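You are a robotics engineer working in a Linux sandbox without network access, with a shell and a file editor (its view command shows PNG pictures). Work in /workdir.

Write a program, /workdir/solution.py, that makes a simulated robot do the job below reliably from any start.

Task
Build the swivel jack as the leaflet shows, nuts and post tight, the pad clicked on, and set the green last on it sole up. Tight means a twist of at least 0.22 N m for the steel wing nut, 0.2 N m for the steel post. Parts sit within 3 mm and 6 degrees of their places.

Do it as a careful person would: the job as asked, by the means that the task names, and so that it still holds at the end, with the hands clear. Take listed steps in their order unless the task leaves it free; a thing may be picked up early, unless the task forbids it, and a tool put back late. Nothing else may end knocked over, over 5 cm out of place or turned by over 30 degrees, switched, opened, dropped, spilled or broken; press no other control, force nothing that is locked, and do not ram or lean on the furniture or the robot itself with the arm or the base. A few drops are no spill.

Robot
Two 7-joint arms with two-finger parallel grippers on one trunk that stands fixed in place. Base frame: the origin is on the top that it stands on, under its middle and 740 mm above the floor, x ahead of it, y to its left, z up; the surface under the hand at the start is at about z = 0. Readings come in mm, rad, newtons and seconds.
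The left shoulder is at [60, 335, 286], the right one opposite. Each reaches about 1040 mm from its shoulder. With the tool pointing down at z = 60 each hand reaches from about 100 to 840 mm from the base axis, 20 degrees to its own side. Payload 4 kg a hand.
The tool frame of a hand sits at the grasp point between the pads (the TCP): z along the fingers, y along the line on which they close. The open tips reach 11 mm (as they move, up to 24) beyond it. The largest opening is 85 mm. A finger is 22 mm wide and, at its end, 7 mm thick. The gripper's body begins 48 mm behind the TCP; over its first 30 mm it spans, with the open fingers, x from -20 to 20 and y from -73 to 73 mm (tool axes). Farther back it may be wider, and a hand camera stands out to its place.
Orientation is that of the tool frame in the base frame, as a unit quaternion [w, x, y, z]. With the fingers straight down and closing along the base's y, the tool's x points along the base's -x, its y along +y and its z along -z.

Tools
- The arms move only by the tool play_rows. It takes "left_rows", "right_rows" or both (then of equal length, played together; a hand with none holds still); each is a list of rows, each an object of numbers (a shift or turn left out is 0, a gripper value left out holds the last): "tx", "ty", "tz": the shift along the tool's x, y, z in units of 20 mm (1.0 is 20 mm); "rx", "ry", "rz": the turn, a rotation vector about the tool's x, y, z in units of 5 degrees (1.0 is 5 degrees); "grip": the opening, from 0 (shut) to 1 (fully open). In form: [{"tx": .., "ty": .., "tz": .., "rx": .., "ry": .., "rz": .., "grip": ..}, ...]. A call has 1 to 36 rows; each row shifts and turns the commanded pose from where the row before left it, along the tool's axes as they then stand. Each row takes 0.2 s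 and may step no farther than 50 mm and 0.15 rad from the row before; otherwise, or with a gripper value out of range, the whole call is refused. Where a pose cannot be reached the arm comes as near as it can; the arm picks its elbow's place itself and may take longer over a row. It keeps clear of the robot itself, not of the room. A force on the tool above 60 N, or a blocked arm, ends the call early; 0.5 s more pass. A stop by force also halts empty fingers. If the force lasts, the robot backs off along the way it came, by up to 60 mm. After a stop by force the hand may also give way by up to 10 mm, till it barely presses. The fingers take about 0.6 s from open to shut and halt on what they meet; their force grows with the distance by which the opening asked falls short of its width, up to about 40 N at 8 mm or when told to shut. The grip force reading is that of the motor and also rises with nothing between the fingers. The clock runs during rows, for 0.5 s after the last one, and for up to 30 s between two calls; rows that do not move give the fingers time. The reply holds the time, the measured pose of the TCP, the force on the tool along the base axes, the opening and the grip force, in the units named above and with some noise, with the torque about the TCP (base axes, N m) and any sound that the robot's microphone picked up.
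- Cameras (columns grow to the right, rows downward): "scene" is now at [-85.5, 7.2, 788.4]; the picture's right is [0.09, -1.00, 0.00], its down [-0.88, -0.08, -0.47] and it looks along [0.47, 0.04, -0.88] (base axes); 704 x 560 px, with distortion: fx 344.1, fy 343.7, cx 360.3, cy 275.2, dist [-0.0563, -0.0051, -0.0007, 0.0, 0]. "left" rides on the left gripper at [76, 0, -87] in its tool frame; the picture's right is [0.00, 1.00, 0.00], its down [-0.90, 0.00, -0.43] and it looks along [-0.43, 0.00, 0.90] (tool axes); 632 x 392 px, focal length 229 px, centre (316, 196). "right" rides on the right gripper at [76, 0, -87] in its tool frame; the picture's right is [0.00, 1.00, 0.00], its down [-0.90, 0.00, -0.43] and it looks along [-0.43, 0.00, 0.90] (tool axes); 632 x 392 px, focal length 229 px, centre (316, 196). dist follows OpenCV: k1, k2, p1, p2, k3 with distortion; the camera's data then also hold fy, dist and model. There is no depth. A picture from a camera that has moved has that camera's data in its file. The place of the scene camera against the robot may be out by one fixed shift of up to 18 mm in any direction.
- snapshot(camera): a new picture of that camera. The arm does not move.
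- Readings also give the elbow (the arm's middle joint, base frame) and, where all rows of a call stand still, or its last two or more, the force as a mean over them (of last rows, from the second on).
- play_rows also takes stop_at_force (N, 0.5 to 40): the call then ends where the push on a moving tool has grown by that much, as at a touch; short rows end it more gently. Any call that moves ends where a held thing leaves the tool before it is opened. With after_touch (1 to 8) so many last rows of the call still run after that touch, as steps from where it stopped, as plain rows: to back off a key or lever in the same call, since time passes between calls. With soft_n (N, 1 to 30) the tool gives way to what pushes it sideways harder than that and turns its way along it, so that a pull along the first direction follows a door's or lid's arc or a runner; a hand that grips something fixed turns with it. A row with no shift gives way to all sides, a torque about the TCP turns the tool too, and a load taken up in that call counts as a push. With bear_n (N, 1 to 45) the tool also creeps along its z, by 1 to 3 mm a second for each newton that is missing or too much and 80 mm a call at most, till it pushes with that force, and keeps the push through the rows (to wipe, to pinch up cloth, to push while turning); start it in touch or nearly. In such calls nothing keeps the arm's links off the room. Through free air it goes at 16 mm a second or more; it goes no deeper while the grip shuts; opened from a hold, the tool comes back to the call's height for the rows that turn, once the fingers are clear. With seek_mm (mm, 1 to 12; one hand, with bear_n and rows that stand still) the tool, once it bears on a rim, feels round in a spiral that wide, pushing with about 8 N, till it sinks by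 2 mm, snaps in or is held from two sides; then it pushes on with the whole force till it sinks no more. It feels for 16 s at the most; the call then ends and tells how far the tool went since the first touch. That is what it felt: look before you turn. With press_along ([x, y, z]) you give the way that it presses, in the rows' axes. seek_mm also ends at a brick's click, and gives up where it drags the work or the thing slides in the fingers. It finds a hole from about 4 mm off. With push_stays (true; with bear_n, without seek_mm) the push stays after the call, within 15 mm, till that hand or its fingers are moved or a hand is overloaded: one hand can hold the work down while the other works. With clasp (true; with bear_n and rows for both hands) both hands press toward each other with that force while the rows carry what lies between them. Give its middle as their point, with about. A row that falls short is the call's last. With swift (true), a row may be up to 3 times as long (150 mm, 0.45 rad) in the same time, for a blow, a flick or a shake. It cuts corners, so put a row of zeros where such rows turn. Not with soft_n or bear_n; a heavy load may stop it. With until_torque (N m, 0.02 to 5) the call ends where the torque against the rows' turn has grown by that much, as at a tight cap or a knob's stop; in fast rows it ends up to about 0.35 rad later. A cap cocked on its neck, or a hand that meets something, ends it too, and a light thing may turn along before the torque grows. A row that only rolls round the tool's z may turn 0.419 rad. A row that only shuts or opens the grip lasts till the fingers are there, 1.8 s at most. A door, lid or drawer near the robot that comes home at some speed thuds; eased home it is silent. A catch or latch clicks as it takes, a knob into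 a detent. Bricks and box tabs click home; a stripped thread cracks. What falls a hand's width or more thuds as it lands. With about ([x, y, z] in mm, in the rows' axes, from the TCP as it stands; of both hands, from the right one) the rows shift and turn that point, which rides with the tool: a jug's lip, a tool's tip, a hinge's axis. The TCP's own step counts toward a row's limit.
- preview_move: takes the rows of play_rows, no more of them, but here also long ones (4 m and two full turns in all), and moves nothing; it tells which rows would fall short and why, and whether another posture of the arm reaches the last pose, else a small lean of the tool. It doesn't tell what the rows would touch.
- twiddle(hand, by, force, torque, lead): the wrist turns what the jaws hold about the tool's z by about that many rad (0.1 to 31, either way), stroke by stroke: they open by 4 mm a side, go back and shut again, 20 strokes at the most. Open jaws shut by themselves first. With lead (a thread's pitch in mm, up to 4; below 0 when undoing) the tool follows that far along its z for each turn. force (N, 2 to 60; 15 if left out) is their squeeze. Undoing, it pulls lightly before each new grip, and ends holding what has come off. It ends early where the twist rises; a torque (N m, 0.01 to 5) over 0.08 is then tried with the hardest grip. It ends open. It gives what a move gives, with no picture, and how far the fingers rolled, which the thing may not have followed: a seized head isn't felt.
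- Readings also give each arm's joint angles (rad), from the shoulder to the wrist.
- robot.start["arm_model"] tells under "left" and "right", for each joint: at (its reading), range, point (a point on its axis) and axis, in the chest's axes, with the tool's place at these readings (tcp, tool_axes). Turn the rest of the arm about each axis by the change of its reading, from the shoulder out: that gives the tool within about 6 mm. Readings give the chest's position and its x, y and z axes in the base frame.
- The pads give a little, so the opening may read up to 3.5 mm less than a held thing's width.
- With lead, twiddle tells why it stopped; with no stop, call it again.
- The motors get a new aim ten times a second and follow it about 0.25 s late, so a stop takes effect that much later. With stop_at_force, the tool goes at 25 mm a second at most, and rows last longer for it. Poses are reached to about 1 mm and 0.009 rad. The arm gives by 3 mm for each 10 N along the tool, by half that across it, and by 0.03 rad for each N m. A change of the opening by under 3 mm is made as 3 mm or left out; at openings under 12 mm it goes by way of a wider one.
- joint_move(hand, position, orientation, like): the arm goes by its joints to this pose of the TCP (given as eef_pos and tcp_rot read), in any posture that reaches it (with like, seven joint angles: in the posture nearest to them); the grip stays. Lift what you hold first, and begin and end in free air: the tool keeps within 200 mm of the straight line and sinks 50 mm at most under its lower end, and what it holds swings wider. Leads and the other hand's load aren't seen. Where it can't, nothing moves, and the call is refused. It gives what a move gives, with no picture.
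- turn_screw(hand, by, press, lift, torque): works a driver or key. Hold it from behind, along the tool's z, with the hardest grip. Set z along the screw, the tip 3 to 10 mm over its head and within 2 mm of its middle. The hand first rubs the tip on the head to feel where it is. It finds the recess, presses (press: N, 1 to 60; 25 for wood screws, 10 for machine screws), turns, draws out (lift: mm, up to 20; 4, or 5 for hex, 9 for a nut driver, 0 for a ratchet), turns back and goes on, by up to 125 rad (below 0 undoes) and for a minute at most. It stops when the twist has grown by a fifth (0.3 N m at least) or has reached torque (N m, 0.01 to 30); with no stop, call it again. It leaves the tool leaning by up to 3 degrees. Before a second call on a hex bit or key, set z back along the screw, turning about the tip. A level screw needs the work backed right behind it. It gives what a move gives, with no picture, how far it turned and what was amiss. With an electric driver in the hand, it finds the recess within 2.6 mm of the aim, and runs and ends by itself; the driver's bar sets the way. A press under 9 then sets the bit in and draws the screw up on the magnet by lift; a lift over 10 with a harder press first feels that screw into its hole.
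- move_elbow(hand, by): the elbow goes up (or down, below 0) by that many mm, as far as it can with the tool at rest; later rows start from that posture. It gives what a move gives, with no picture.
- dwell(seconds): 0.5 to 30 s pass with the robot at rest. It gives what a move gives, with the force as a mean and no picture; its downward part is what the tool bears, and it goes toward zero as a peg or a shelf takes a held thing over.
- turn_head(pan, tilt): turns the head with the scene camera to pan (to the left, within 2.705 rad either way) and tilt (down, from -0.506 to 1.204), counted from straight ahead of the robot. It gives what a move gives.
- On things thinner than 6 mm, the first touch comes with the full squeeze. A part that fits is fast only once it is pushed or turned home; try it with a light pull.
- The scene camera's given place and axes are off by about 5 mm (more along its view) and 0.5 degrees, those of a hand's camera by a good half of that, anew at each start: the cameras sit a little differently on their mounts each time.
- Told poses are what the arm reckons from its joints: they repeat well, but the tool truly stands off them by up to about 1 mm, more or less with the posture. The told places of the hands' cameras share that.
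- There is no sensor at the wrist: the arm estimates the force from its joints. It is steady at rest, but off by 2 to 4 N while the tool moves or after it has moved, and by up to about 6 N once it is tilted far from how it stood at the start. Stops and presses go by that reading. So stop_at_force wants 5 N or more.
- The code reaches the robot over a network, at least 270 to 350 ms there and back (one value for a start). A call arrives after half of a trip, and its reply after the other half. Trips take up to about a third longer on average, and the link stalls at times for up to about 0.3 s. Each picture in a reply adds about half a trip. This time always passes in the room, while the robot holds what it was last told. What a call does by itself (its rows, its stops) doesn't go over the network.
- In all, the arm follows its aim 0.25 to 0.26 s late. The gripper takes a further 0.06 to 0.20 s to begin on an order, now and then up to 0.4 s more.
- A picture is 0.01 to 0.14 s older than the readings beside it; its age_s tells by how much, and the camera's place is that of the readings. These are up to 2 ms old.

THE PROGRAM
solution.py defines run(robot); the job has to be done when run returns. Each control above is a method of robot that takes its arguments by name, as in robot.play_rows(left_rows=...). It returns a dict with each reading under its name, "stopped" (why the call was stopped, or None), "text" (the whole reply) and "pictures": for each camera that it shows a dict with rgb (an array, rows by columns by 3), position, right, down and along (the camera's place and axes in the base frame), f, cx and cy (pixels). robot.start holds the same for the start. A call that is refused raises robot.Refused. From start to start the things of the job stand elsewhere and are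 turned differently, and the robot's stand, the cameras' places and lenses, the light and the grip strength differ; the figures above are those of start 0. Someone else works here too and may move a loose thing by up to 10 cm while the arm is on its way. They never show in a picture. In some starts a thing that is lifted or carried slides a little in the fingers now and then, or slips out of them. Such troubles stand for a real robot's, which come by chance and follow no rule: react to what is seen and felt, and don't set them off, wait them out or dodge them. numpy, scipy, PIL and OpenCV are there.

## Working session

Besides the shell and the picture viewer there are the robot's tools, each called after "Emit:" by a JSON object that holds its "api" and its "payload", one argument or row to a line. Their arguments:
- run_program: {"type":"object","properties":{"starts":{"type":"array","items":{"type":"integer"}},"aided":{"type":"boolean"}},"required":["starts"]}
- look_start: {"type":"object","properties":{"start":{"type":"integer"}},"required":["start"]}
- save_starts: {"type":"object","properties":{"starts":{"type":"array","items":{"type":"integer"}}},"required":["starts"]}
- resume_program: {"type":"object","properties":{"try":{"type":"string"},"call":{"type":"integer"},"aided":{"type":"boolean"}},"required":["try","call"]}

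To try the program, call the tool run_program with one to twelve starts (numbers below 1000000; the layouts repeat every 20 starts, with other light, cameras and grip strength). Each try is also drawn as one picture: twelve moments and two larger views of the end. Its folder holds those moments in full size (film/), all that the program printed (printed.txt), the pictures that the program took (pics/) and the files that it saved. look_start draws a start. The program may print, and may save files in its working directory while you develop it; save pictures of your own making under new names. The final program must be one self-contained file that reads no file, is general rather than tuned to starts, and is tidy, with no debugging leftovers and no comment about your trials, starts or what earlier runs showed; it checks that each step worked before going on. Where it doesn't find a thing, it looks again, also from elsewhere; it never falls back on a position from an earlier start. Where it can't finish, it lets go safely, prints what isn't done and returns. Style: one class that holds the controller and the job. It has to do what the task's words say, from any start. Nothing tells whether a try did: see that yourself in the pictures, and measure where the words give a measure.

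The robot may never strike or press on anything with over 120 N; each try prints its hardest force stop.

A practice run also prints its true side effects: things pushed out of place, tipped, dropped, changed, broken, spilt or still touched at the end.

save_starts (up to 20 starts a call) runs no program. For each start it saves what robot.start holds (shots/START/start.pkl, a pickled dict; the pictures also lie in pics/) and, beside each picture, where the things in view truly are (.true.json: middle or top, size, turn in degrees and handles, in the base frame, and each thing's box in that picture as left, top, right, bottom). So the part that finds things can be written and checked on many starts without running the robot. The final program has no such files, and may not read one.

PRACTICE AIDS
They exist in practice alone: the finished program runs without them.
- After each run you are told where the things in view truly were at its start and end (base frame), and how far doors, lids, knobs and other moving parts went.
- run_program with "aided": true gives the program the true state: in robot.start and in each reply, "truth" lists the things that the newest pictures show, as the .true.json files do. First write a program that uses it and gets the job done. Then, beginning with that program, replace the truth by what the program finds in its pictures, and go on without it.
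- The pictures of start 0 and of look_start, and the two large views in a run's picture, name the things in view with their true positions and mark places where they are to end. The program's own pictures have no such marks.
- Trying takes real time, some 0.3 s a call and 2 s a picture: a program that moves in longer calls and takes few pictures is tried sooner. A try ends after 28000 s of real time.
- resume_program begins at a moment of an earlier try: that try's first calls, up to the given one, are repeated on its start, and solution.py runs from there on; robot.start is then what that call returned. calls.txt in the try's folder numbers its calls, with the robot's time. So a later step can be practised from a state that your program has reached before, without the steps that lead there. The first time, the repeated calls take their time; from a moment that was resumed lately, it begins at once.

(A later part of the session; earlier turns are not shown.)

```bash
cd /workdir; cat src/h_job.py src/k_build.py
```

```text
    def survey(self):
        """Finds the bed, calibrates both hand cameras on it and notes where the parts lie."""
        T = self.find_bed(self.view_of("scene", self.robot.start["pictures"]["scene"]))
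        for hand, y in product(HANDS, (100, 300, -100)):
            if T is None:
                self.make_way(hand)
                view = self.look_at(hand, (300, y, 20), distance=380)
                T = self.find_bed(view) if view else None
        if T is None:
            raise RuntimeError("the bed plate was not found")
        self.set_out(T)
        views = []
        for hand in ("right", "left"):
            seen = self.look_around(hand)
            if len(seen) < 3:
                raise RuntimeError(f"the {hand} hand does not get over the bed plate")
            starts = [T] + [place for place in map(self.find_bed, seen[-3:]) if place is not None]
            starts.append(part_way(starts[-1], starts[min(1, len(starts) - 1)], 0.5))
            T = max((calibrate(BED, start, seen) for start in starts), key=lambda fitted: fitted.support).T
            self.mount[hand] = calibrate(BED, T, seen).mount
            if edge_support(BED, T, seen) < 0.25:
                raise RuntimeError(f"the {hand} camera does not see the bed plate clearly")
            self.set_out(T)
            views += seen
        self.take_stock(views)

    def look_around(self, hand, aside=0):
        """Views of this hand's half of the bench, the last three of them from over the bed."""
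        side, nearest = (1, -130) if hand == "right" else (-1, -30)
        lookouts = [(260, 150, 0, 300), (380, 110, -70, 300), (340, nearest + 50, -55, 300), (260, nearest, 0, 300),
                    (20, 0, 85, 250), (0, 20 - 70 * side, 0, 280), (0, 0, -85, 250)]
        self.make_way(hand)
        views = [self.look_at(hand, apply(self.bed.T, (side * (x + aside), y, 0)),
                              [180 + side * yaw + turn for turn in (0, -25, 25)], distance)
                 for x, y, yaw, distance in lookouts]
        return [view for view in views if view]

    def take_stock(self, views):
        """Sorts out afresh which loose part is which, and makes sure of the tall ones that a hand could run into."""
        self.things = self.built()
        for view in views:
            mark_plates(view, self.things)
        self.spot(self.missing(), views)
        for name in ("last", "swivel arm", "sleeve", "spindle foot"):
            if name in self.missing():
                self.search(name)

    def known(self, name):
        found = [thing for thing in self.things if thing.name == name and not thing.built]
        return max(found, key=lambda thing: thing.score, default=None)

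    def search(self, name):
        """Looks for such a part where one was lost, then all over, and closely at whatever is a little like it."""
        def all_round(points):
            return list(product(points, (FROM_ABOVE, FROM_BEFORE, FROM_BEHIND)))

        views, hints, jack = [], self.lost[name][:2], apply(self.bed.T, (30, 0, 10))
        grid = [apply(self.bed.T, (x, y, 0)) for x in (300, 100, -120, -330, 480, -500) for y in (170, 20, -140)]
        if hints:
            grid.sort(key=lambda spot: np.linalg.norm(spot - hints[0]))
        spots = all_round([*hints, jack, jack]) + [(spot, FROM_ABOVE) for spot in grid]
        while spots and not self.known(name):
            spot, leans = spots.pop(0)
            hand, yaws = "left" if spot[1] > 150 else "right", np.roll([225, 135, 180], -len(views) - len(views) // 3)
            self.make_way(hand)
            view = self.look_at(hand, spot, [*yaws, 265, 95], 230 + KINDS[name].radius, leans)
            if view:
                mark_plates(view, self.built())
                views.append(view)
                self.spot(self.missing(), views[-3:])
                for score, _, T in self.candidates([name], [view], self.obstacles())[:1]:
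                    at, view.promise = apply(T, KINDS[name].middle), score
                    if score > KINDS[name].least / 2 and all(np.linalg.norm(at - hint) > 70 for hint in hints):
                        hints.append(at)
                        spots = all_round([at]) + spots
        return views

    def loose(self, name):
        """A loose part of that name. If none is seen clearly, whatever is most like it is laid on the open board."""
        for _ in range(4):
            views = self.search(name)
            if self.known(name):
                return self.known(name)
            for chosen in (views[:9], sorted(views, key=lambda view: view.promise)[-1:]):
                if self.lost[name] and not self.known(name):
                    self.spot([name], chosen, 0.3)
            doubtful = self.known(name)
            if doubtful is None:
                break
            self.shift(doubtful)
            self.forget(doubtful)
        raise RuntimeError(f"the {name} was not found")

    def knows(self, thing):
        return any(thing is other for other in self.things)

    def forget(self, thing):
        """Strikes the thing off the known ones, and notes where to begin the search for it."""
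        self.things = [other for other in self.things if other is not thing]
        at = np.r_[apply(thing.T, thing.shape.middle)[:2], 15]
        self.lost[thing.name] = [at, *(spot for spot in self.lost[thing.name] if np.linalg.norm(spot - at) > 70)]

    def confirm(self, thing, view):
        """Measures a loose thing again with a new view. False if it is no longer there."""
        shape, others, views = thing.shape, self.obstacles(thing), [view, *thing.views[:2]]
        T = fit(shape, thing.T, [view], (3, 3, 0.5, 1, 1, 5), (6, 4, 3, 2), others)
        score, T = self.measure(shape, T, views, others)
        if score < 0.3:
            score, T = self.measure(shape, T, views, others, True)
        fresh = self.likeness(shape, T, [view], others)
        if fresh < 0.35 and shape.radius < 40:  # it may have rolled since the earlier views
            pixel = project(view, apply(T, shape.body))[0]
            for start in self.guesses(shape, view, evidence_of(view, shape.colour, others), pixel):
                rival, place = self.measure(shape, start, [view], others)
                if rival > max(1.35 * fresh, shape.least):
                    score, fresh, T, views = rival, rival / 1.35, place, [view]
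        outlined = edge_support(shape, T, [view], others) > 0.27 and shows_colour(shape, T, view)
        if fresh < 0.7 * shape.least and not outlined:
            return False
        thing.T, thing.score, thing.views = T, max(score, 0.01), views
        return True

    def review(self, view, target):
        """Checks the target and the loose things around it in a new view, and finds again those that have moved.

        A bystander that is neither confirmed nor found elsewhere stays an obstacle, with a score of 0.
        """
        mark_plates(view, self.built())
        around = [thing for thing in self.things if not thing.built and thing.hand is None and thing is not target
                  and gap(thing.T, target.T)[0] < 110 + thing.shape.radius
                  and unhidden(view, apply(thing.T, thing.shape.skin[::7]), self.obstacles(thing)).mean() > 0.8]
        for thing in around:
            if not self.confirm(thing, view):
                thing.score = 0.0
        if not self.confirm(target, view):
            self.forget(target)
        self.spot(self.missing(), [view])

    def tell_sides(self, hand, thing, view):
        """Turns the thing's pose round if its holes show that it lies the other way."""
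        shape, T = thing.shape, thing.T
        middle, yaw = apply(T, shape.middle), heading(T[:3, 2])
        if not shape.period and abs(T[2, 2]) < 0.5:
            start = self.aimed[hand]
            view = self.look_at(hand, middle, [yaw + turn for turn in (0, 180, 30, -30, 150, 210)], 170, (25, -55))
            self.travel(hand, start)
        if view:
            twin = self.settled(shape, twisted(T, 0, T[:3, :3] @ shape.twin, middle))
            fits = [[fit(shape, S @ pose((0, y, 0)), [view], (2, 2, 0.5, 1, 1, 3), (4, 3, 2)) for y in (0, -4, 4)]
                    for S in (T, twin)]
            own, other = (max(edge_support(shape, S, [view], (), True) for S in poses) for poses in fits)
            thing.T = twin if other > 1.2 * own else T

    # ------------------------------------------------------------ choosing a grip

    def aliases(self, thing):
        """The poses that describe the thing for a grip: a round one with its x downhill, a lying nut on both wings."""
        shape, poses = thing.shape, [thing.T]
        if shape.reversible:
            poses.append(thing.T @ pose(2 * shape.middle * UP, UPSIDE_DOWN))
            poses = [T for T in poses if T[2, 2] > -0.3]
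        if not shape.period and tilt_of(poses[0]) > 175:
            return [poses[0] @ spin(yaw) for yaw in range(0, 360, 30)]
        if not shape.period:
            return [T @ spin(heading(-T[2, :3]) if tilt_of(T) > 1 else -heading(T[:3, 0])) for T in poses]
        if thing.name == "wing nut" and tilt_of(thing.T) > 60:
            T, rim = thing.T, pose((0, -8.2, 9.8))
            T = shifted(T, 8 * T[2, 0] * T[:3, 0] * (1, 1, 0)) @ spin(heading(T[2, :3]) - 90)
            return [T @ rim @ pose(turn=(max(0, 119 - tilt_of(T)), 0, 0)) @ inverse(rim)]
        return poses

    def grips(self, thing, place):
        """Ways to hold the thing clear of its floor and its seat, as (cost, its pose, the tool in its frame, width)."""
        shape, seat = thing.shape, place.seats()[0]
        bottom = apply(seat, shape.corners)[:, 2].min() - place.drop
        holds = [(hold, bottom + 2) for hold in shape.holds]
        holds += [(hold, bottom - 4) for hold in shape.edge_holds if place.fix == self.set_down]
        for T, (hold, under) in product(self.aliases(thing), holds):
            line, later, tip = T @ hold.frame, seat @ hold.frame, finger_tip(hold.width)
            lying, thin = 60 < tilt_of(line) < 150, hold.length < 5
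            tips = box((-11, 11), np.outer((-1, 1), (hold.width / 2, hold.width / 2 + 15)).ravel(), (tip,))
            for yaw, lean, offset in product(range(0, 360, hold.step), LEANS, (0, 6, -6) if thin else (0, 5, -5)):
                grip = pointing_down(yaw, lean) @ pose((offset, 0, (15 if lying else hold.depth) - tip))
                slant, seat_slant = slant_of(line @ grip), slant_of(later @ grip)
                if slant > (hold.slant if lying else 57) or seat_slant > place.slant or offset and (lying or not lean):
                    continue
                if lying:  # the fingers' lowest corner goes under the middle of the line
                    corner = apply(grip, tips[apply(line @ grip, tips)[:, 2].argmin()])
                    grip = shifted(grip, -corner[2] * min(1, slant / 30) * UP)
                for where, floor in ((later, under), (line, None)):
                    points = apply(where @ grip, tips)
                    floor = self.floor_under(points, 1) + 1 - 0.7 * thin if floor is None else floor
                    way = unit(where[2, :3] - where[2, :3] @ grip[:3, 1] * grip[:3, 1])
                    grip = shifted(grip, way * max(0, *floor - points[:, 2]) / max(0.3, where[2, :3] @ way))
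                along = apply(inverse(grip), np.outer(np.linspace(-0.5, 0.5, 21), hold.length * UP))
                held = ((np.abs(along[:, 0]) < 10) & (along[:, 2] < tip)).mean() * hold.length
                if held > 2.2:
                    cost = (seat_slant / 30) ** 2 + (slant / 40) ** 2 + 5 / held + abs(offset) / 25
                    cost += 3 * thin / max(0.5, tip - along[10, 2])
                    cost += 6 * abs((line @ grip)[2, 1]) * lying + 2 * (hold is not shape.holds[0])
                    yield cost, T, hold.frame @ grip, hold.width

    def shun(self, hand, T):
        self.shunned.append((hand, T))

    def wariness(self, hand, T):
        """A cost for poses like those at which this hand has failed before, or with the wrist where it was then."""
        return sum(1.2 * (np.array(gap(T, failed)) < (25, 20)).all()
                   + 0.7 * (np.linalg.norm(wrist_of(T) - wrist_of(failed)) < 40)
                   for other, failed in self.shunned if other == hand)

    def fits_at(self, hand, T, opening, others, rises=(0, 12, 30, 55)):
        """Whether the open hand comes down to T without touching anything."""
        return all(clearance(hand_shape(opening), drawn_up(T, rise), others, 3) > 0.6 for rise in rises)

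    def landing(self, hand, thing, place, grip, width, start):
        """The best of the place's seats for this grip, as (cost, the thing's pose there), or None."""
        options, others = [], self.obstacles(thing)
        for seat, yaw in product(place.seats(), range(0, 360, place.keyed or 15)):
            seat = pose(seat[:3, 3], (spin(yaw) @ seat)[:3, :3])
            T = shifted(seat @ grip, place.drop * UP)
            cost = strain_at(hand, T, shifted(T, (place.entry + 40) * UP), *rolled(T, place.sweep, 120))
            cost += abs(winding(hand, T) - place.sweep / 2) / 30 if place.sweep else overwound(hand, T)
            cost += abs(unwound(hand, start, T)) / 200
            options += [(cost + self.wariness(hand, T), seat, T)] * int(cost < 5)
        for cost, seat, T in sorted(options, key=lambda option: option[0]):
            if self.fits_at(hand, T, width + 7, others) and clearance(
                    thing.shape, shifted(seat, (place.entry + 2) * UP), others, 3) > -1 and all(
                    clearance(hand_shape(width), shifted(S, 30 * UP), self.fixtures[:1], 30) > 18
                    for S in (T, *rolled(T, place.sweep, 45))):
                return cost, seat
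        return None

    def plans(self, thing, place):
        """Grips with which one hand can both take the thing and put it in its place, the best first."""
        options, others, landings, ready = [], self.obstacles(thing), {}, []
        for (cost, T, grip, width), hand in product(self.grips(thing, place), HANDS):
            at = T @ grip
            cost += abs(unwound(hand, self.tool(hand), at)) / 200 + gap(self.tool(hand), at)[0] / 500
            options.append((cost + overwound(hand, at), hand, T, grip, width))
        for cost, hand, T, grip, width in sorted(options, key=lambda option: option[0]):
            while ready and ready[0].cost < cost + 0.3:
                yield ready.pop(0)
            at = T @ grip
            cost += strain_at(hand, at, shifted(at, 60 * UP)) + self.wariness(hand, at)
            key = hand, *(grip if place.keyed else grip[2]).round(2).ravel()
            if cost == np.inf or landings.get(key, True) is None:
                continue
            spare = next((spare for spare in (18, 11, 6) if self.fits_at(
                hand, at, min(width + spare, FULLY_OPEN), [*others, (thing.shape, T)])), None)
            if spare is not None and self.fits_at(hand, at, width + 2, others, (0.8,)):
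                landings[key] = self.landing(hand, thing, place, grip, width, at)
                if landings[key] is not None:
                    ready.append(Record(cost=cost + landings[key][0] + (18 - spare) / 10, hand=hand, at=at, grip=grip,
                                        width=width, opening=width + spare, seat=landings[key][1]))
                    ready.sort(key=lambda plan: plan.cost)
        yield from ready

    # ------------------------------------------------------------ picking up and putting in

    def hover(self, hand, T, least):
        """T raised by at least that much, and until the hand is well clear of everything."""
        poses = [shifted(T, rise * UP) for rise in least + np.arange(0, 121, 10)]
        return max(poses, key=lambda T: min(12, round(self.room(hand, T, 13) / 2) * 2))

    def rehearsed(self, plan, place):
        """Whether the arm, as it now stands, can go on to the grip and from there to the seat."""
        goal = plan.seat @ plan.grip
        over = shifted(goal, (place.entry + 40) * UP)
        return self.in_reach(plan.hand, [self.aimed[plan.hand], plan.at, *course(
            plan.hand, self.aimed[plan.hand], over, over[2, 3], pace=(90, 30)), goal, *rolled(goal, place.sweep, 60)])

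    def approach(self, thing, place):
        """Brings a hand over the thing and measures it from there. Returns the plan, or None if there is none."""
        from_above = False
        for _ in range(8):
            plan = next(self.plans(thing, place), None)
            if plan is None:
                return None
            hand, view = plan.hand, None
            self.make_way(hand)
            if slant_of(plan.at) > 25 and not from_above:
                yaw = yaw_between(pointing_down(0), upright(plan.at))
                view = self.look_at(hand, apply(thing.T, thing.shape.middle), [yaw, yaw + 40, yaw - 40], 190, (0, -15))
            elif self.travel(hand, self.hover(hand, plan.at, 65), [plan.at], FULLY_OPEN):
                view = self.look(hand)
            else:
                self.shun(hand, plan.at)
            from_above = True
            if view is not None:
                self.review(view, thing)
                if not self.knows(thing):
                    return None
                if thing.shape.twin:
                    self.tell_sides(hand, thing, view)
                if thing.name == "wing nut" and 60 < tilt_of(thing.T) < 110:
                    if not self.press_wings(hand, thing):
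                        return None
                    continue
                now = self.tool(hand)
                plan = next((plan for plan in islice(self.plans(thing, place), 6) if plan.hand == hand
                             and gap(plan.at, now)[1] < 13 and np.hypot(*(plan.at - now)[:2, 3]) < 15), None)
                if plan and self.rehearsed(plan, place):
                    plan.pinpointed = place.fine and slant_of(plan.at) < 15
                    if plan.pinpointed:
                        T, share = self.pinpoint(hand, thing.shape, thing.T, view, lambda: self.obstacles(thing))
                        plan.at = shifted(plan.at, (T - thing.T)[:3, 3] - share)
                    return plan
                if plan:
                    self.shun(hand, plan.seat @ plan.grip)
        return None

    def meeting_place(self):
        """In the air between the arms, with the last on its side and its sole toward the right hand."""
        seats = [pose((450, y, 300), (-90, 0, 0)) @ spin(yaw) @ pose((45, 0, -55))
                 for y in (90, 20, 160) for yaw in (0, 180)]
        return self.place(lambda: seats, keyed=360, drop=50, slant=180)

    def hand_over(self, plan, place):
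        """Passes the last to the other hand, which takes it by the sole. Returns the seat for that grip, or None."""
        giver, taker, thing = plan.hand, partner(plan.hand), self.held[plan.hand]
        if not self.travel(giver, plan.seat @ inverse(thing.in_hand)) or not self.holding(giver):
            return None
        views = [self.look(giver)]
        T = fit(thing.shape, self.tool(giver) @ thing.in_hand, views, (3, 3, 3, 3, 3, 3), (8, 6, 4, 3, 2))
        options = []
        for yaw in (0, 180):
            grip = pose((-28, 0, 14), (0, 0, yaw))
            landing = self.landing(taker, thing, place, grip, WAIST, T @ grip)
            if landing:
                options.append((landing[0] + strain_at(taker, T @ grip) + overwound(taker, T @ grip), grip, landing[1]))
        if not options:
            return None
        _, grip, seat = min(options, key=lambda option: option[0])
        if not self.travel(taker, T @ grip @ pose((0, 0, -80)), [T @ grip], FULLY_OPEN):
            return None
        T = fit(thing.shape, T, [*views, self.look(taker)], (3, 3, 3, 3, 3, 3), (8, 6, 4, 3, 2))
        self.glide(taker, T @ grip, 5, stop_at_force=10)
        self.set_opening(taker, 0)
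        if abs(self.width(taker) - WAIST) > 8:
            self.set_opening(taker, FULLY_OPEN)
            self.glide(taker, self.aimed[taker] @ pose((0, 0, -80)))
            return None
        self.held[giver] = None
        self.note_held(taker, thing, inverse(self.tool(taker)) @ T, self.look(taker))
        self.set_opening(giver, FULLY_OPEN)
        self.glide(giver, self.aimed[giver] @ pose((0, 0, -70)))
        T = fit(thing.shape, T, [self.look(giver)], (3, 3, 0.7, 1.5, 1.5, 1.5), (8, 6, 4, 3, 2), axes=T[:3, :3])
        self.note_held(taker, thing, inverse(self.tool(taker)) @ T, self.look(taker))
        self.park(giver)
        return seat

    def sight_last(self, hand, place, goal):
        """The last hides the jack from its own hand's camera, so the other hand looks at both from two sides."""
        last, pin, views = self.held[hand], place.on, []
        for yaws in ([45, 55, 65], [95, 85, 105]):
            view = self.look_at(partner(hand), apply(pin.T, (0, 0, 70)), yaws, 240, (-70, -55))
            if view and self.refit_bed(view):
                self.refit(view, pin)
                view.pin = pin.T
                views.append(view)
            elif view:
                self.find_bed_again(partner(hand))
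        self.make_way(hand)
        for view in views:
            view.T = shifted(view.T, (pin.T - view.pin)[:3, 3])
        shape, tool, sole = last.shape, self.tool(hand), self.look(hand)
        others = [*self.obstacles(), (hand_shape(WAIST).in_view, tool)]
        poses = [fit(shape, tool @ pose(turn=(0, pivot, 0)) @ last.in_hand, [*views, sole], (5, 1, 5, 1, 8, 1),
                     (10, 7, 5, 4, 3, 2, 2), others, tool[:3, :3]) for pivot in (0, 6, -6, 12, -12, 20, -20)]
        T = max(poses, key=lambda T: edge_support(shape, T, views, others))
        T = fit(shape, T, views, (2, 2, 0.3, 0.01, 0.01, 0.01), (3, 2, 2), others)
        seen = edge_support(shape, T, views, others) > 0.2
        if seen:
            last.in_hand = inverse(tool) @ T
        return seen

    def rests_on_jack(self, last, hand, T):
        """Looks whether the last has stayed as it was set. It is not touched again once it has been let go."""
        view = self.look_at(hand, apply(T, last.shape.middle), distance=300) or self.look(hand)
        last.T = fit(last.shape, T, [view], (3, 3, 1.5, 1.5, 1.5, 3), (8, 6, 4, 3, 2))
        if max(gap(last.T, T)) > 6 or self.likeness(last.shape, last.T, [view], ()) < last.shape.least:
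            raise RuntimeError("the last was not seen to sit on the jack")
        last.built, last.on_bed = True, inverse(self.bed.T) @ last.T
        return True

    def set_last(self, place):
        for _ in range(3):
            thing, plan = self.fetch("last", self.meeting_place())
            seat = self.hand_over(plan, place)
            if seat is not None and self.deliver(partner(plan.hand), seat, place):
                return thing
        raise RuntimeError("the last could not be set on the jack")

    def build(self):
        """The leaflet's steps, in its order."""
        self.survey()
        bed, screwed = self.bed, dict(slant=1, sweep=180, drop=7.5, fine=True, fix=self.screw_on)
        self.fit_part("index block", self.place_on(bed, INDEX, 0, 10, 12, keyed=180))
        foot = self.fit_part("spindle foot", self.place_on(bed, SPINDLE, 0, 10, 24, keyed=180))
        studs = [self.thread_tip(bed, SPINDLE, y, STUD_TOP) for y in (-STUD, STUD)]
        for stud in studs:
            self.fit_part("washer", self.place_on(stud, 0, 0, 20, 13, drop=6.5, fine=True, fix=self.start_in))
        for stud in studs:
            self.fit_part("wing nut", self.place_on(stud, 0, 0, 24, 9, **screwed))
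        self.fit_part("bearing ring", self.place_on(foot, 0, 0, 28, 39))
        arm = self.fit_part("swivel arm", self.place_on(foot, 0, 0, 36, 31, keyed=360, nearly=6.5, tries=4,
                                                        fix=self.ease_on, finish=self.press_hub))
        over_hub = self.place_on(foot, 0, 0, 50, 17)
        collar = self.fit_part("collar", over_hub)
        self.fit_part("index pin", self.place_on(arm, INDEX - SPINDLE, 0, 20, 30, drop=20, fix=self.start_in,
                                                 finish=self.lock_arm))
        if not self.knows(collar):
            self.fit_part("collar", over_hub)
        post = self.fit_part("post", self.place_on(self.thread_tip(foot, 0, 0, SPINDLE_TOP), 0, 0, 58, 8, **screwed))
        pin = self.fit_part("brass pin", self.place_on(post, 0, 0, 72, 14, fine=True))
        for name, z in (("sleeve", 50), ("spacer", 108), ("spacer", 118), ("saddle", 128)):
            saddle = self.fit_part(name, self.place_on(arm, ROD - SPINDLE, 0, z, 138 - z))
        self.fit_part("pad", self.place_on(saddle, 0, 0, 144, 6, fine=True, finish=self.click_on))
        sole_up = pose((-LAST_HOLE, 0, LAST_HEIGHT), (180, 0, 0))
        self.set_last(self.place_on(pin, 0, 0, 86, 28, sole_up, keyed=360, nearly=11, tries=10,
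                                    sight=self.sight_last, fix=self.ease_on, finish=self.rests_on_jack))

    def work(self):
        """Does the job as far as it can, says what is left of it, and clears the hands."""
        try:
            self.build()
            print("The jack is built and the last sits on it.")
            if not self.snapped:
                print("The pad was pressed down, but not heard to click.")
        except Exception as trouble:
            built = [thing.name for thing in self.built()]
            left = [name for name in KINDS if built.count(name) < 1 + (name in PAIRS)]
            print(f"Stopped because {trouble}. Not fitted: {', '.join(left)}.")
        for hand in HANDS:
            self.put_down(hand)
            self.park(hand)
```

```bash
cd /workdir; sed -n 1,400p src/i_put.py
```

```text
    def descend(self, hand, goal, opening):
        """Comes straight down to the goal with the fingers at that opening, unless they meet something."""
        start = self.aimed[hand]
        above, near = drawn_up(goal, start[2, 3] - goal[2, 3] - 5), drawn_up(goal, 40)
        way = between(start, above, 5, 4) + between(above, near, 5) + between(near, goal, 5)
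        self.follow(hand, way, opening, stop_at_force=9)

    def press_wings(self, hand, nut):
        """Tips a wing nut from its hub, on which it would roll over in the grip, onto both of its wings."""
        T = self.aliases(nut)[0]
        outward = unit(T[:3, 2] * (1, 1, 0))
        spot = apply(T, (0, 1.8, 17)) + 11 * outward + finger_tip(22) * UP
        ends = [shifted(pointing_down(heading(outward) + turn), spot) for turn in (0, 180)]
        for end in sorted(ends, key=lambda end: abs(winding(hand, end))):
            over, near, touch = (shifted(end, z * UP - 4 * outward) for z in (45, 14, 5))
            if self.fits_at(hand, end, 22, self.obstacles(nut)) and self.travel(hand, over, [end], 22):
                self.follow(hand, between(self.aimed[hand], near, 5) + between(near, touch, 2) + between(touch, end, 2),
                            stop_at_force=9)
                self.rise(hand, 40, 10)
                nut.T, nut.views = T, []
                return True
        return False

    def take(self, thing, plan):
        """Grips the thing as planned, looks how it sits in the fingers and lifts it. False if they do not find it."""
        hand = plan.hand
        self.descend(hand, plan.at, plan.opening)
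        if self.height_over(hand, plan.at) < 3:
            slip = apply(inverse(self.tool(hand)), plan.at[:3, 3]) * (1, 0, 1)
            self.set_opening(hand, 0)
            if abs(self.width(hand) + 1 - plan.width) < thing.shape.creep:
                view, tool, planned = self.look(hand), self.tool(hand), shifted(inverse(plan.grip), slip)
                seen = inverse(tool) @ fit(thing.shape, tool @ planned, [view], (1.5, 1, 0.3, 0.2, 1, 0.3),
                                           (6, 4, 3, 2, 2), axes=tool[:3, :3])
                if plan.pinpointed and (np.array(gap(seen, planned)) < (2.5, 4)).all():
                    seen = shifted(planned, (0, (seen - planned)[1, 3], 0))
                thing.grip = plan.grip
                self.note_held(hand, thing, seen, view)
                self.lift(hand, 40)
                return self.holding(hand)
            self.set_opening(hand, plan.opening)
        self.shun(hand, plan.at)
        self.rise(hand, 60)
        return False

    def note_held(self, hand, thing, in_hand, view):
        thing.hand, thing.in_hand, thing.width, self.held[hand] = hand, in_hand, self.width(hand), thing
        thing.seems = self.seeming(hand, in_hand, view, (5, 4, 3, 2, 2))[1]

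    def gripping(self, hand):
        thing = self.held[hand]
        return thing is not None and abs(self.width(hand) - thing.width) < thing.shape.creep

    def holding(self, hand):
        """Whether the hand still holds its thing as it took it. One that has fallen is forgotten, to be found anew."""
        thing = self.held[hand]
        if thing and not self.gripping(hand):
            self.set_opening(hand, 0)
            if self.width(hand) < 2:
                thing.T, thing.hand, self.held[hand] = self.tool(hand) @ thing.in_hand, None, None
                self.forget(thing)
        return self.gripping(hand)

    def carried(self):
        return [(thing.shape, self.tool(hand) @ thing.in_hand) for hand, thing in self.held.items() if thing]

    def seeming(self, hand, start, view, reaches):
        """The edge support and the pose in the hand that best fits the view, if the thing is free to slide."""
        shape, tool = self.held[hand].shape, self.tool(hand)
        T = fit(shape, tool @ start, [view], (5, 1, 5, 0.2, 8, 0.3), reaches, axes=tool[:3, :3])
        return edge_support(shape, T, [view]), inverse(tool) @ T

    def regard(self, hand, view):
        """Follows the held thing if the view shows that it has slid in the fingers since it was last seen."""
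        thing, down = self.held[hand], -self.tool(hand)[2, :3]
        support, seems = self.seeming(hand, thing.seems, view, (3, 2, 2))
        rivals = [self.seeming(hand, shifted(thing.seems, sunk * down), view, (14, 10, 7, 5, 4, 3, 2, 2))
                  for sunk in (0, 10, 20, 30)]
        rival, elsewhere = max(rivals, key=lambda pair: pair[0])
        if rival > 0.05 + 1.2 * support:
            seems = elsewhere
        before, after = (apply(T, thing.shape.corners) for T in (thing.seems, seems))
        if np.linalg.norm(np.cross(unit(before - CAMERA), after - before), axis=1).mean() > 0.9:
            thing.in_hand, thing.seems = seems @ inverse(thing.seems) @ thing.in_hand, seems

    def move_bed(self, T):
        self.bed.T = T
        for thing in self.things:
            if thing.built and thing is not self.bed:
                thing.T = T @ thing.on_bed

    def refit_bed(self, view):
        """Measures the bed again in a new view. False if it is not there."""
        others = self.obstacles(self.bed) + self.carried()
        level = pose((*self.bed.T[:2, 3], BED_LEVEL), (0, 0, heading(self.bed.T[:3, 0])))
        T = fit(BED, level, [view], (1.5, 1.5, 0.3, 0.01, 0.01, 0.3), (5, 3, 2, 2), others)
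        if edge_support(BED, T, [view], others) < 0.3:
            far = fit(BED, level, [view], (15, 15, 0.3, 0.01, 0.01, 10), (24, 18, 12, 8, 5, 3, 2, 2), others)
            T = max((T, far), key=lambda T: edge_support(BED, T, [view], others) - 0.06 * (T is far))
        self.move_bed(T)
        return edge_support(BED, T, [view], others) > 0.2

    def refit(self, view, thing):
        """Measures a built part again where it sits on the bed. The swivel arm swings, a little even when locked."""
        def swung(turns, doubt):
            poses = [twisted(T, 0, turn * UP, apply(self.bed.T, (SPINDLE, 0, 0))) for turn in turns]
            return max([T, *poses], key=lambda S: edge_support(shape, S, [view], others) + doubt * (S is T))

        if thing is self.bed:
            return
        shape, others, T = thing.shape, self.in_front_of(thing), self.bed.T @ thing.on_bed
        if thing.name == "swivel arm" and edge_support(shape, T, [view], others) < 0.2:
            T = swung(range(-60, 61), 0.08)
        if thing.name in SWINGING:
            T = swung(np.arange(-2.4, 2.5, 0.4), 0.05)
        thing.T = fit(shape, T, [view], (0.4, 0.4, 0.02, 0.01, 0.01, 0.5), (3, 2, 2), others)
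        thing.on_bed = inverse(self.bed.T) @ thing.T

    def in_front_of(self, thing):
        return self.carried() + (self.obstacles(thing) if self.knows(thing) else [])

    def find_bed_again(self, hand):
        view = self.look_at(hand, self.bed.T[:3, 3], distance=330)
        T = self.find_bed(view) if view and not self.refit_bed(view) else None
        if T is not None:
            self.move_bed(T @ spin(180 * (gap(T, self.bed.T)[1] > 90)))

    def sight(self, hand, place, goal):
        """Measures the held thing and what it goes onto with the hand's own camera. False if the bed has moved off."""
        view, base = self.look(hand), place.on
        self.regard(hand, view)
        if not self.refit_bed(view):
            self.find_bed_again(hand)
            return False
        self.refit(view, base)
        if place.fine and slant_of(goal) < 15:
            forward = unit(self.tool(hand)[:3, 0] * (1, 1, 0))
            T, share = self.pinpoint(hand, base.shape, base.T, view, lambda: self.in_front_of(base))
            base.T = shifted(T, -(share @ forward) * forward)
        return True

    def aim(self, hand, place, seat):
        """Looks at the held thing over its place. Returns the tool's pose that seats it, or None."""
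        thing = self.held[hand]
        goal = seat @ inverse(thing.in_hand)
        over = self.hover(hand, goal, place.entry + 36)
        if not self.travel(hand, over, [goal, *rolled(goal, place.sweep, 60)]) or not self.holding(hand):
            return None
        if not place.on:
            return goal
        if not place.sight(hand, place, goal) or not self.holding(hand):
            return None
        exact = place.seats()[0]
        turn = yaw_between(exact, self.tool(hand) @ thing.in_hand)
        if place.keyed:
            turn = place.keyed * round(turn / place.keyed)
        return pose(exact[:3, 3], (spin(turn) @ exact)[:3, :3]) @ inverse(thing.in_hand)

    def lower(self, hand, goal, entry, end, force):
        """Lowers the held thing until the tool is `end` above the goal or meets something."""
        if not self.glide(hand, shifted(goal, (entry + 3) * UP), 12):
            off = 0.5 * (goal - self.tool(hand))[:3, 3] * (1, 1, 0)
            inside, last = (shifted(goal, off + z * UP) for z in (max(entry - 4, end), end))
            self.follow(hand, between(self.aimed[hand], inside, 1.2) + between(inside, last, 5), stop_at_force=force)

    def height_over(self, hand, goal):
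        return self.tool(hand)[2, 3] - goal[2, 3]

    def press(self, hand, force, aside=None, **options):
        """Pushes straight down with that force, on the spot or while moving aside."""
        start = self.aimed[hand]
        way = [start] * 3 if aside is None else between(start, shifted(start, aside), 2.5)
        return self.follow(hand, way, bear_n=force, press_along=(-start[2, :3]).tolist(), **options)

    def slide_in(self, hand, place, goal):
        """Slides the held thing onto its shaft or into its hole, feeling for it if need be."""
        self.lower(hand, goal, place.entry, -0.7, 9)
        nearly = min(place.nearly, place.entry / 2)
        for width in (4, 6):
            if self.height_over(hand, goal) > nearly and self.holding(hand):
                self.rise(hand, 2)
                self.press(hand, 14, seek_mm=width)
        return self.height_over(hand, goal) < nearly and self.holding(hand)

    def ease_on(self, hand, place, goal):
        """Lowers a long thing onto its pin without feeling for it, since a push would swing it round in the fingers."""
        self.lower(hand, goal, place.entry, -0.7, 8)
        return self.height_over(hand, goal) < place.nearly and self.holding(hand)

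    def start_in(self, hand, place, goal):
        """Starts the held thing in its hole or on its stud, from where it slides down by itself.

        Where it meets the rim it is lifted and tried a little aside, mostly along the camera's line of sight.
        """
        axes, sunk = spin(heading(goal[:3, 1]))[:3, [1, 0]], place.entry - 5
        for aside in [(x, 0) for x in (0, 1.6, -1.6, 3.2, -3.2)] + [*product((0.8, -0.8), (1.4, -1.4)), (0, 0)]:
            spot = shifted(goal, axes @ aside)
            self.lower(hand, spot, place.entry, place.drop, 6)
            if not self.holding(hand):
                break
            if self.height_over(hand, spot) < sunk:
                return True
            sunk = max(sunk, self.height_over(hand, spot) - 2.5)
            self.rise(hand, place.entry + 6 - (self.aimed[hand] - spot)[2, 3])
        return False

    def set_down(self, hand, place, goal):
        self.lower(hand, goal, place.drop + 2, -0.7 if finger_under(goal) else max(-0.5, place.drop - 2), 12)
        return self.holding(hand)

    def holds_fast(self, hand):
        """Whether the held thing withstands a light pull."""
        start = self.tool(hand)
        for _ in range(5):
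            if self.force(hand)[2] > -7 and self.height_over(hand, start) < 3.5:
                self.rise(hand, 2)
        fast = self.force(hand)[2] <= -7 and self.holding(hand)
        self.rise(hand, GIVE * self.force(hand)[2] - self.height_over(hand, start))
        return fast

    def twist(self, hand):
        """The torque that the fingers were holding, found by opening them."""
        before = self.reading[hand + "_moment"][2]
        self.set_opening(hand, self.held[hand].width + 8)
        return before - self.reading[hand + "_moment"][2]

    def stroke(self, hand):
        """How far the tool can roll on from here, if it is then to roll back by half a turn; 0 if not at all."""
        start = self.aimed[hand]
        return next((angle for angle in (180, 165, 195, 150, 210, 120, 90, 60) if self.in_reach(
            hand, [start, *rolled(start, angle, 45), *rolled(start @ spin(angle), -180, 45)])), 0)

    def regrip(self, hand, thread):
        """Opens, rolls back by half a turn and grips again. Returns how far the next stroke can go, if at all."""
        start = pose(thread.at, upright(self.aimed[hand])[:3, :3])
        if self.follow(hand, [self.aimed[hand], start, *rolled(start, -180)], self.held[hand].width + 8):
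            return 0
        self.raise_elbow(hand, 130)
        if np.linalg.norm(self.tool(hand)[:3, 3] - thread.at) > 1.8:
            self.aimed[hand] = self.tool(hand)
            self.glide(hand, pose(thread.at, self.aimed[hand][:3, :3]))
        self.set_opening(hand, 0)
        return self.stroke(hand)

    def wind(self, hand, thread, angle, step, **options):
        """Turns the gripped thing clockwise along its thread. Returns the part of the angle that is left."""
        first = self.tool(hand)
        self.follow(hand, rolled(self.aimed[hand], angle, step), **options)
        done = (90 - yaw_between(first, self.tool(hand))) % 360 - 90
        thread.depth -= LEAD * done / 360
        if done > 140:
            thread.at[:2] += 0.4 * ((first + self.tool(hand))[:2, 3] / 2 - thread.at[:2])
        return angle - done

    def screw_on(self, hand, place, goal):
        """Starts the held thing on its thread, unless it is on it already, and tightens it."""
        thing, angle = self.held[hand], place.sweep
        hold = thing.shape.holds[0]
        thing.grip = pose((hold.frame[2, 3] - hold.depth + finger_tip(hold.width)) * UP, thing.grip[:3, :3])
        thread = Record(at=(goal @ thing.in_hand)[:3, 3] + (thing.grip[2, 3] + place.drop) * UP, depth=0)
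        if self.height_over(hand, goal) > place.entry + 10:
            self.lower(hand, goal, place.entry, 0, 7)
        else:
            angle = self.stroke(hand)
            if self.holds_fast(hand):
                return self.tighten(hand, thread, angle)
        for _ in range(3):
            if not (angle and self.holding(hand) and self.height_over(hand, goal) < place.entry + 4):
                break
            turning = rolled(self.aimed[hand] @ thing.in_hand, -angle, 10)
            self.follow(hand, [T @ inverse(thing.in_hand) for T in turning], bear_n=5)
            thread.depth = self.height_over(hand, goal)
            if self.gripping(hand) and self.holds_fast(hand):
                return self.tighten(hand, thread, 0)
            angle = self.gripping(hand) and self.regrip(hand, thread)
        if self.held[hand] and not self.gripping(hand):
            self.let_go(hand, 50)
        return False

    def tighten(self, hand, thread, left):
        """Runs the thing down its thread in half turns, slowly at the end, until it withstands the twist."""
        for _ in range(24):
            left = left if left > 10 else self.regrip(hand, thread)
            if not left or not self.gripping(hand):
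                break
            close = thread.depth < 3
            left = self.wind(hand, thread, left, 5 if close else 23, until_torque=0.4 if close else 0.7)
            if self.gripping(hand) and (left > 10 or self.reading["stopped"]):
                left, thread.depth = left - 4 + self.wind(hand, thread, 4, 2), 0
                if self.twist(hand) > TIGHT:
                    return True
                self.set_opening(hand, 0)
            if not self.gripping(hand):
                break
        self.let_go(hand, 50)
        return False

    def press_hub(self, arm, hand, T):
        """Pushes the swivel arm's hub down the spindle, on which it tends to cock, with a fingertip on each side."""
        top = pose(apply(T, (-4, 0, 14 + finger_tip(21))), upright(self.aimed[hand])[:3, :3])
        self.set_opening(hand, 21)
        self.lower(hand, top, 28, -3, 12)
        for options in ({}, dict(seek_mm=3), dict(seek_mm=5)):
            if self.height_over(hand, top) > 1.5:
                self.press(hand, 25, **options)
        down = self.height_over(hand, top) < 1.5
        self.glide(hand, shifted(top, 60 * UP), 15)
        self.set_opening(hand, FULLY_OPEN)
        return down and self.seated(arm, hand, T)

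    def line_up(self, hand, T):
        """Squeezes the pad together with the equally wide saddle under it from two sides, which centres it."""
        at = pose(apply(T, (0, 0, finger_tip(36) - 3)), upright(self.aimed[hand])[:3, :3])
        self.set_opening(hand, 62)
        if not self.glide(hand, at, 5, stop_at_force=9):
            for turn in (0, np.copysign(90, winding(hand, at))):
                self.follow(hand, rolled(at, turn))
                self.set_opening(hand, 0)
                self.set_opening(hand, 62)
        self.rise(hand, 45)

    def click_on(self, pad, hand, T):
        """Presses the pad onto its peg with the shut fingertips, harder and harder until it is heard to snap."""
        height = 0
        for again in (False, True, True):
            if self.snapped:
                break
            if again:
                self.line_up(hand, T)
            top = pose(apply(T, (0, 0, 12 + finger_tip(0))), upright(self.aimed[hand])[:3, :3])
            self.set_opening(hand, 0)
            self.lower(hand, top, 9, -4, 7)
            height = self.height_over(hand, top)
            for force in (15, 28, 45) if abs(height) < 2.5 else ():
                if not self.snapped:
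                    self.press(hand, force)
                if not self.snapped and force == 45:
                    self.rise(hand, -2.5, 1)
            self.glide(hand, shifted(top, 50 * UP), 15)
            self.set_opening(hand, 50)
        return abs(height) < 2.5 and self.seated(pad, hand, T)

    def hub_bare(self, view):
        """Whether the swivel arm's paint shows where the collar should lie."""
        ring = apply(self.bed.T, turned((12, 58), x=SPINDLE))
        return (sampled(view.colours, project(view, ring)[0], cv2.INTER_NEAREST) == TEAL).mean() > 0.5

    def lock_arm(self, pin, hand, T):
        """Takes the index pin from above and swings the arm with it, until it sinks into the block's middle hole."""
        built = {thing.name: thing for thing in self.built()}
        arm, collar = built["swivel arm"], built.get("collar")
        home, knob = pose((SPINDLE, 0, 36)), pose((INDEX - SPINDLE, 0, 42 + finger_tip(18)))
        grips = [(either, knob @ pointing_down(yaw)) for either in HANDS for yaw in (0, 180)]
        grips.sort(key=lambda pair: strain_at(pair[0], arm.T @ pair[1]) + overwound(pair[0], arm.T @ pair[1])
                   + 0.5 * (pair[0] != hand))
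        pin.T = T
        for hand, grip in grips[:1] + grips:
            self.make_way(hand)
            if not self.travel(hand, shifted(arm.T @ grip, 55 * UP), [shifted(arm.T @ grip, -16 * UP)], FULLY_OPEN):
                continue
            view = self.look(hand)
            self.refit_bed(view)
            if self.knows(collar) and self.hub_bare(view):  # a jolt that throws the collar off also lifts the hub
                self.forget(collar)
                self.press_hub(arm, hand, arm.T)
                continue
            self.refit(view, arm)
            swivel = yaw_between(self.bed.T, arm.T)
            arc = [self.bed.T @ home @ spin(turn) @ grip for turn in np.linspace(swivel, 0, 2 + int(abs(swivel) / 3))]
            goal = shifted(arc[-1], -16 * UP)
            self.follow(hand, between(self.aimed[hand], arc[0], 5), 45, stop_at_force=9)
            self.set_opening(hand, 0)
            if self.width(hand) > 10:
                self.follow(hand, arc[1:] + between(arc[-1], goal, 2), stop_at_force=9)
                if self.height_over(hand, goal) > 8:
                    self.press(hand, 10, seek_mm=3)
            elif abs(swivel) < 4:  # it has dropped in by itself, and the fingers bring it to the middle of its play
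                self.set_opening(hand, 45)
                self.glide(hand, shifted(goal, 2 * UP), 3, stop_at_force=9)
                self.set_opening(hand, 0)
                self.glide(hand, goal, 1, stop_at_force=9)
            found = self.width(hand) > 10
            self.set_opening(hand, 45)
            self.rise(hand, 70)
            if self.seated(pin, hand, self.bed.T @ pose((INDEX, 0, 20))):
                arm.built, arm.on_bed = True, home
                self.move_bed(self.bed.T)
                return True
            if not found:
                break
        return False

    def let_go(self, hand, rise):
        thing = self.held[hand]
        thing.T = self.settled(thing.shape, self.levelled(thing.shape, self.tool(hand) @ thing.in_hand))
        thing.hand, thing.views, self.held[hand] = None, [], None
        self.set_opening(hand, thing.width + (5 if finger_under(self.aimed[hand]) else 9))
        if finger_under(self.aimed[hand]):
            self.glide(hand, drawn_up(self.aimed[hand], 45), 4)
        self.rise(hand, rise)
```

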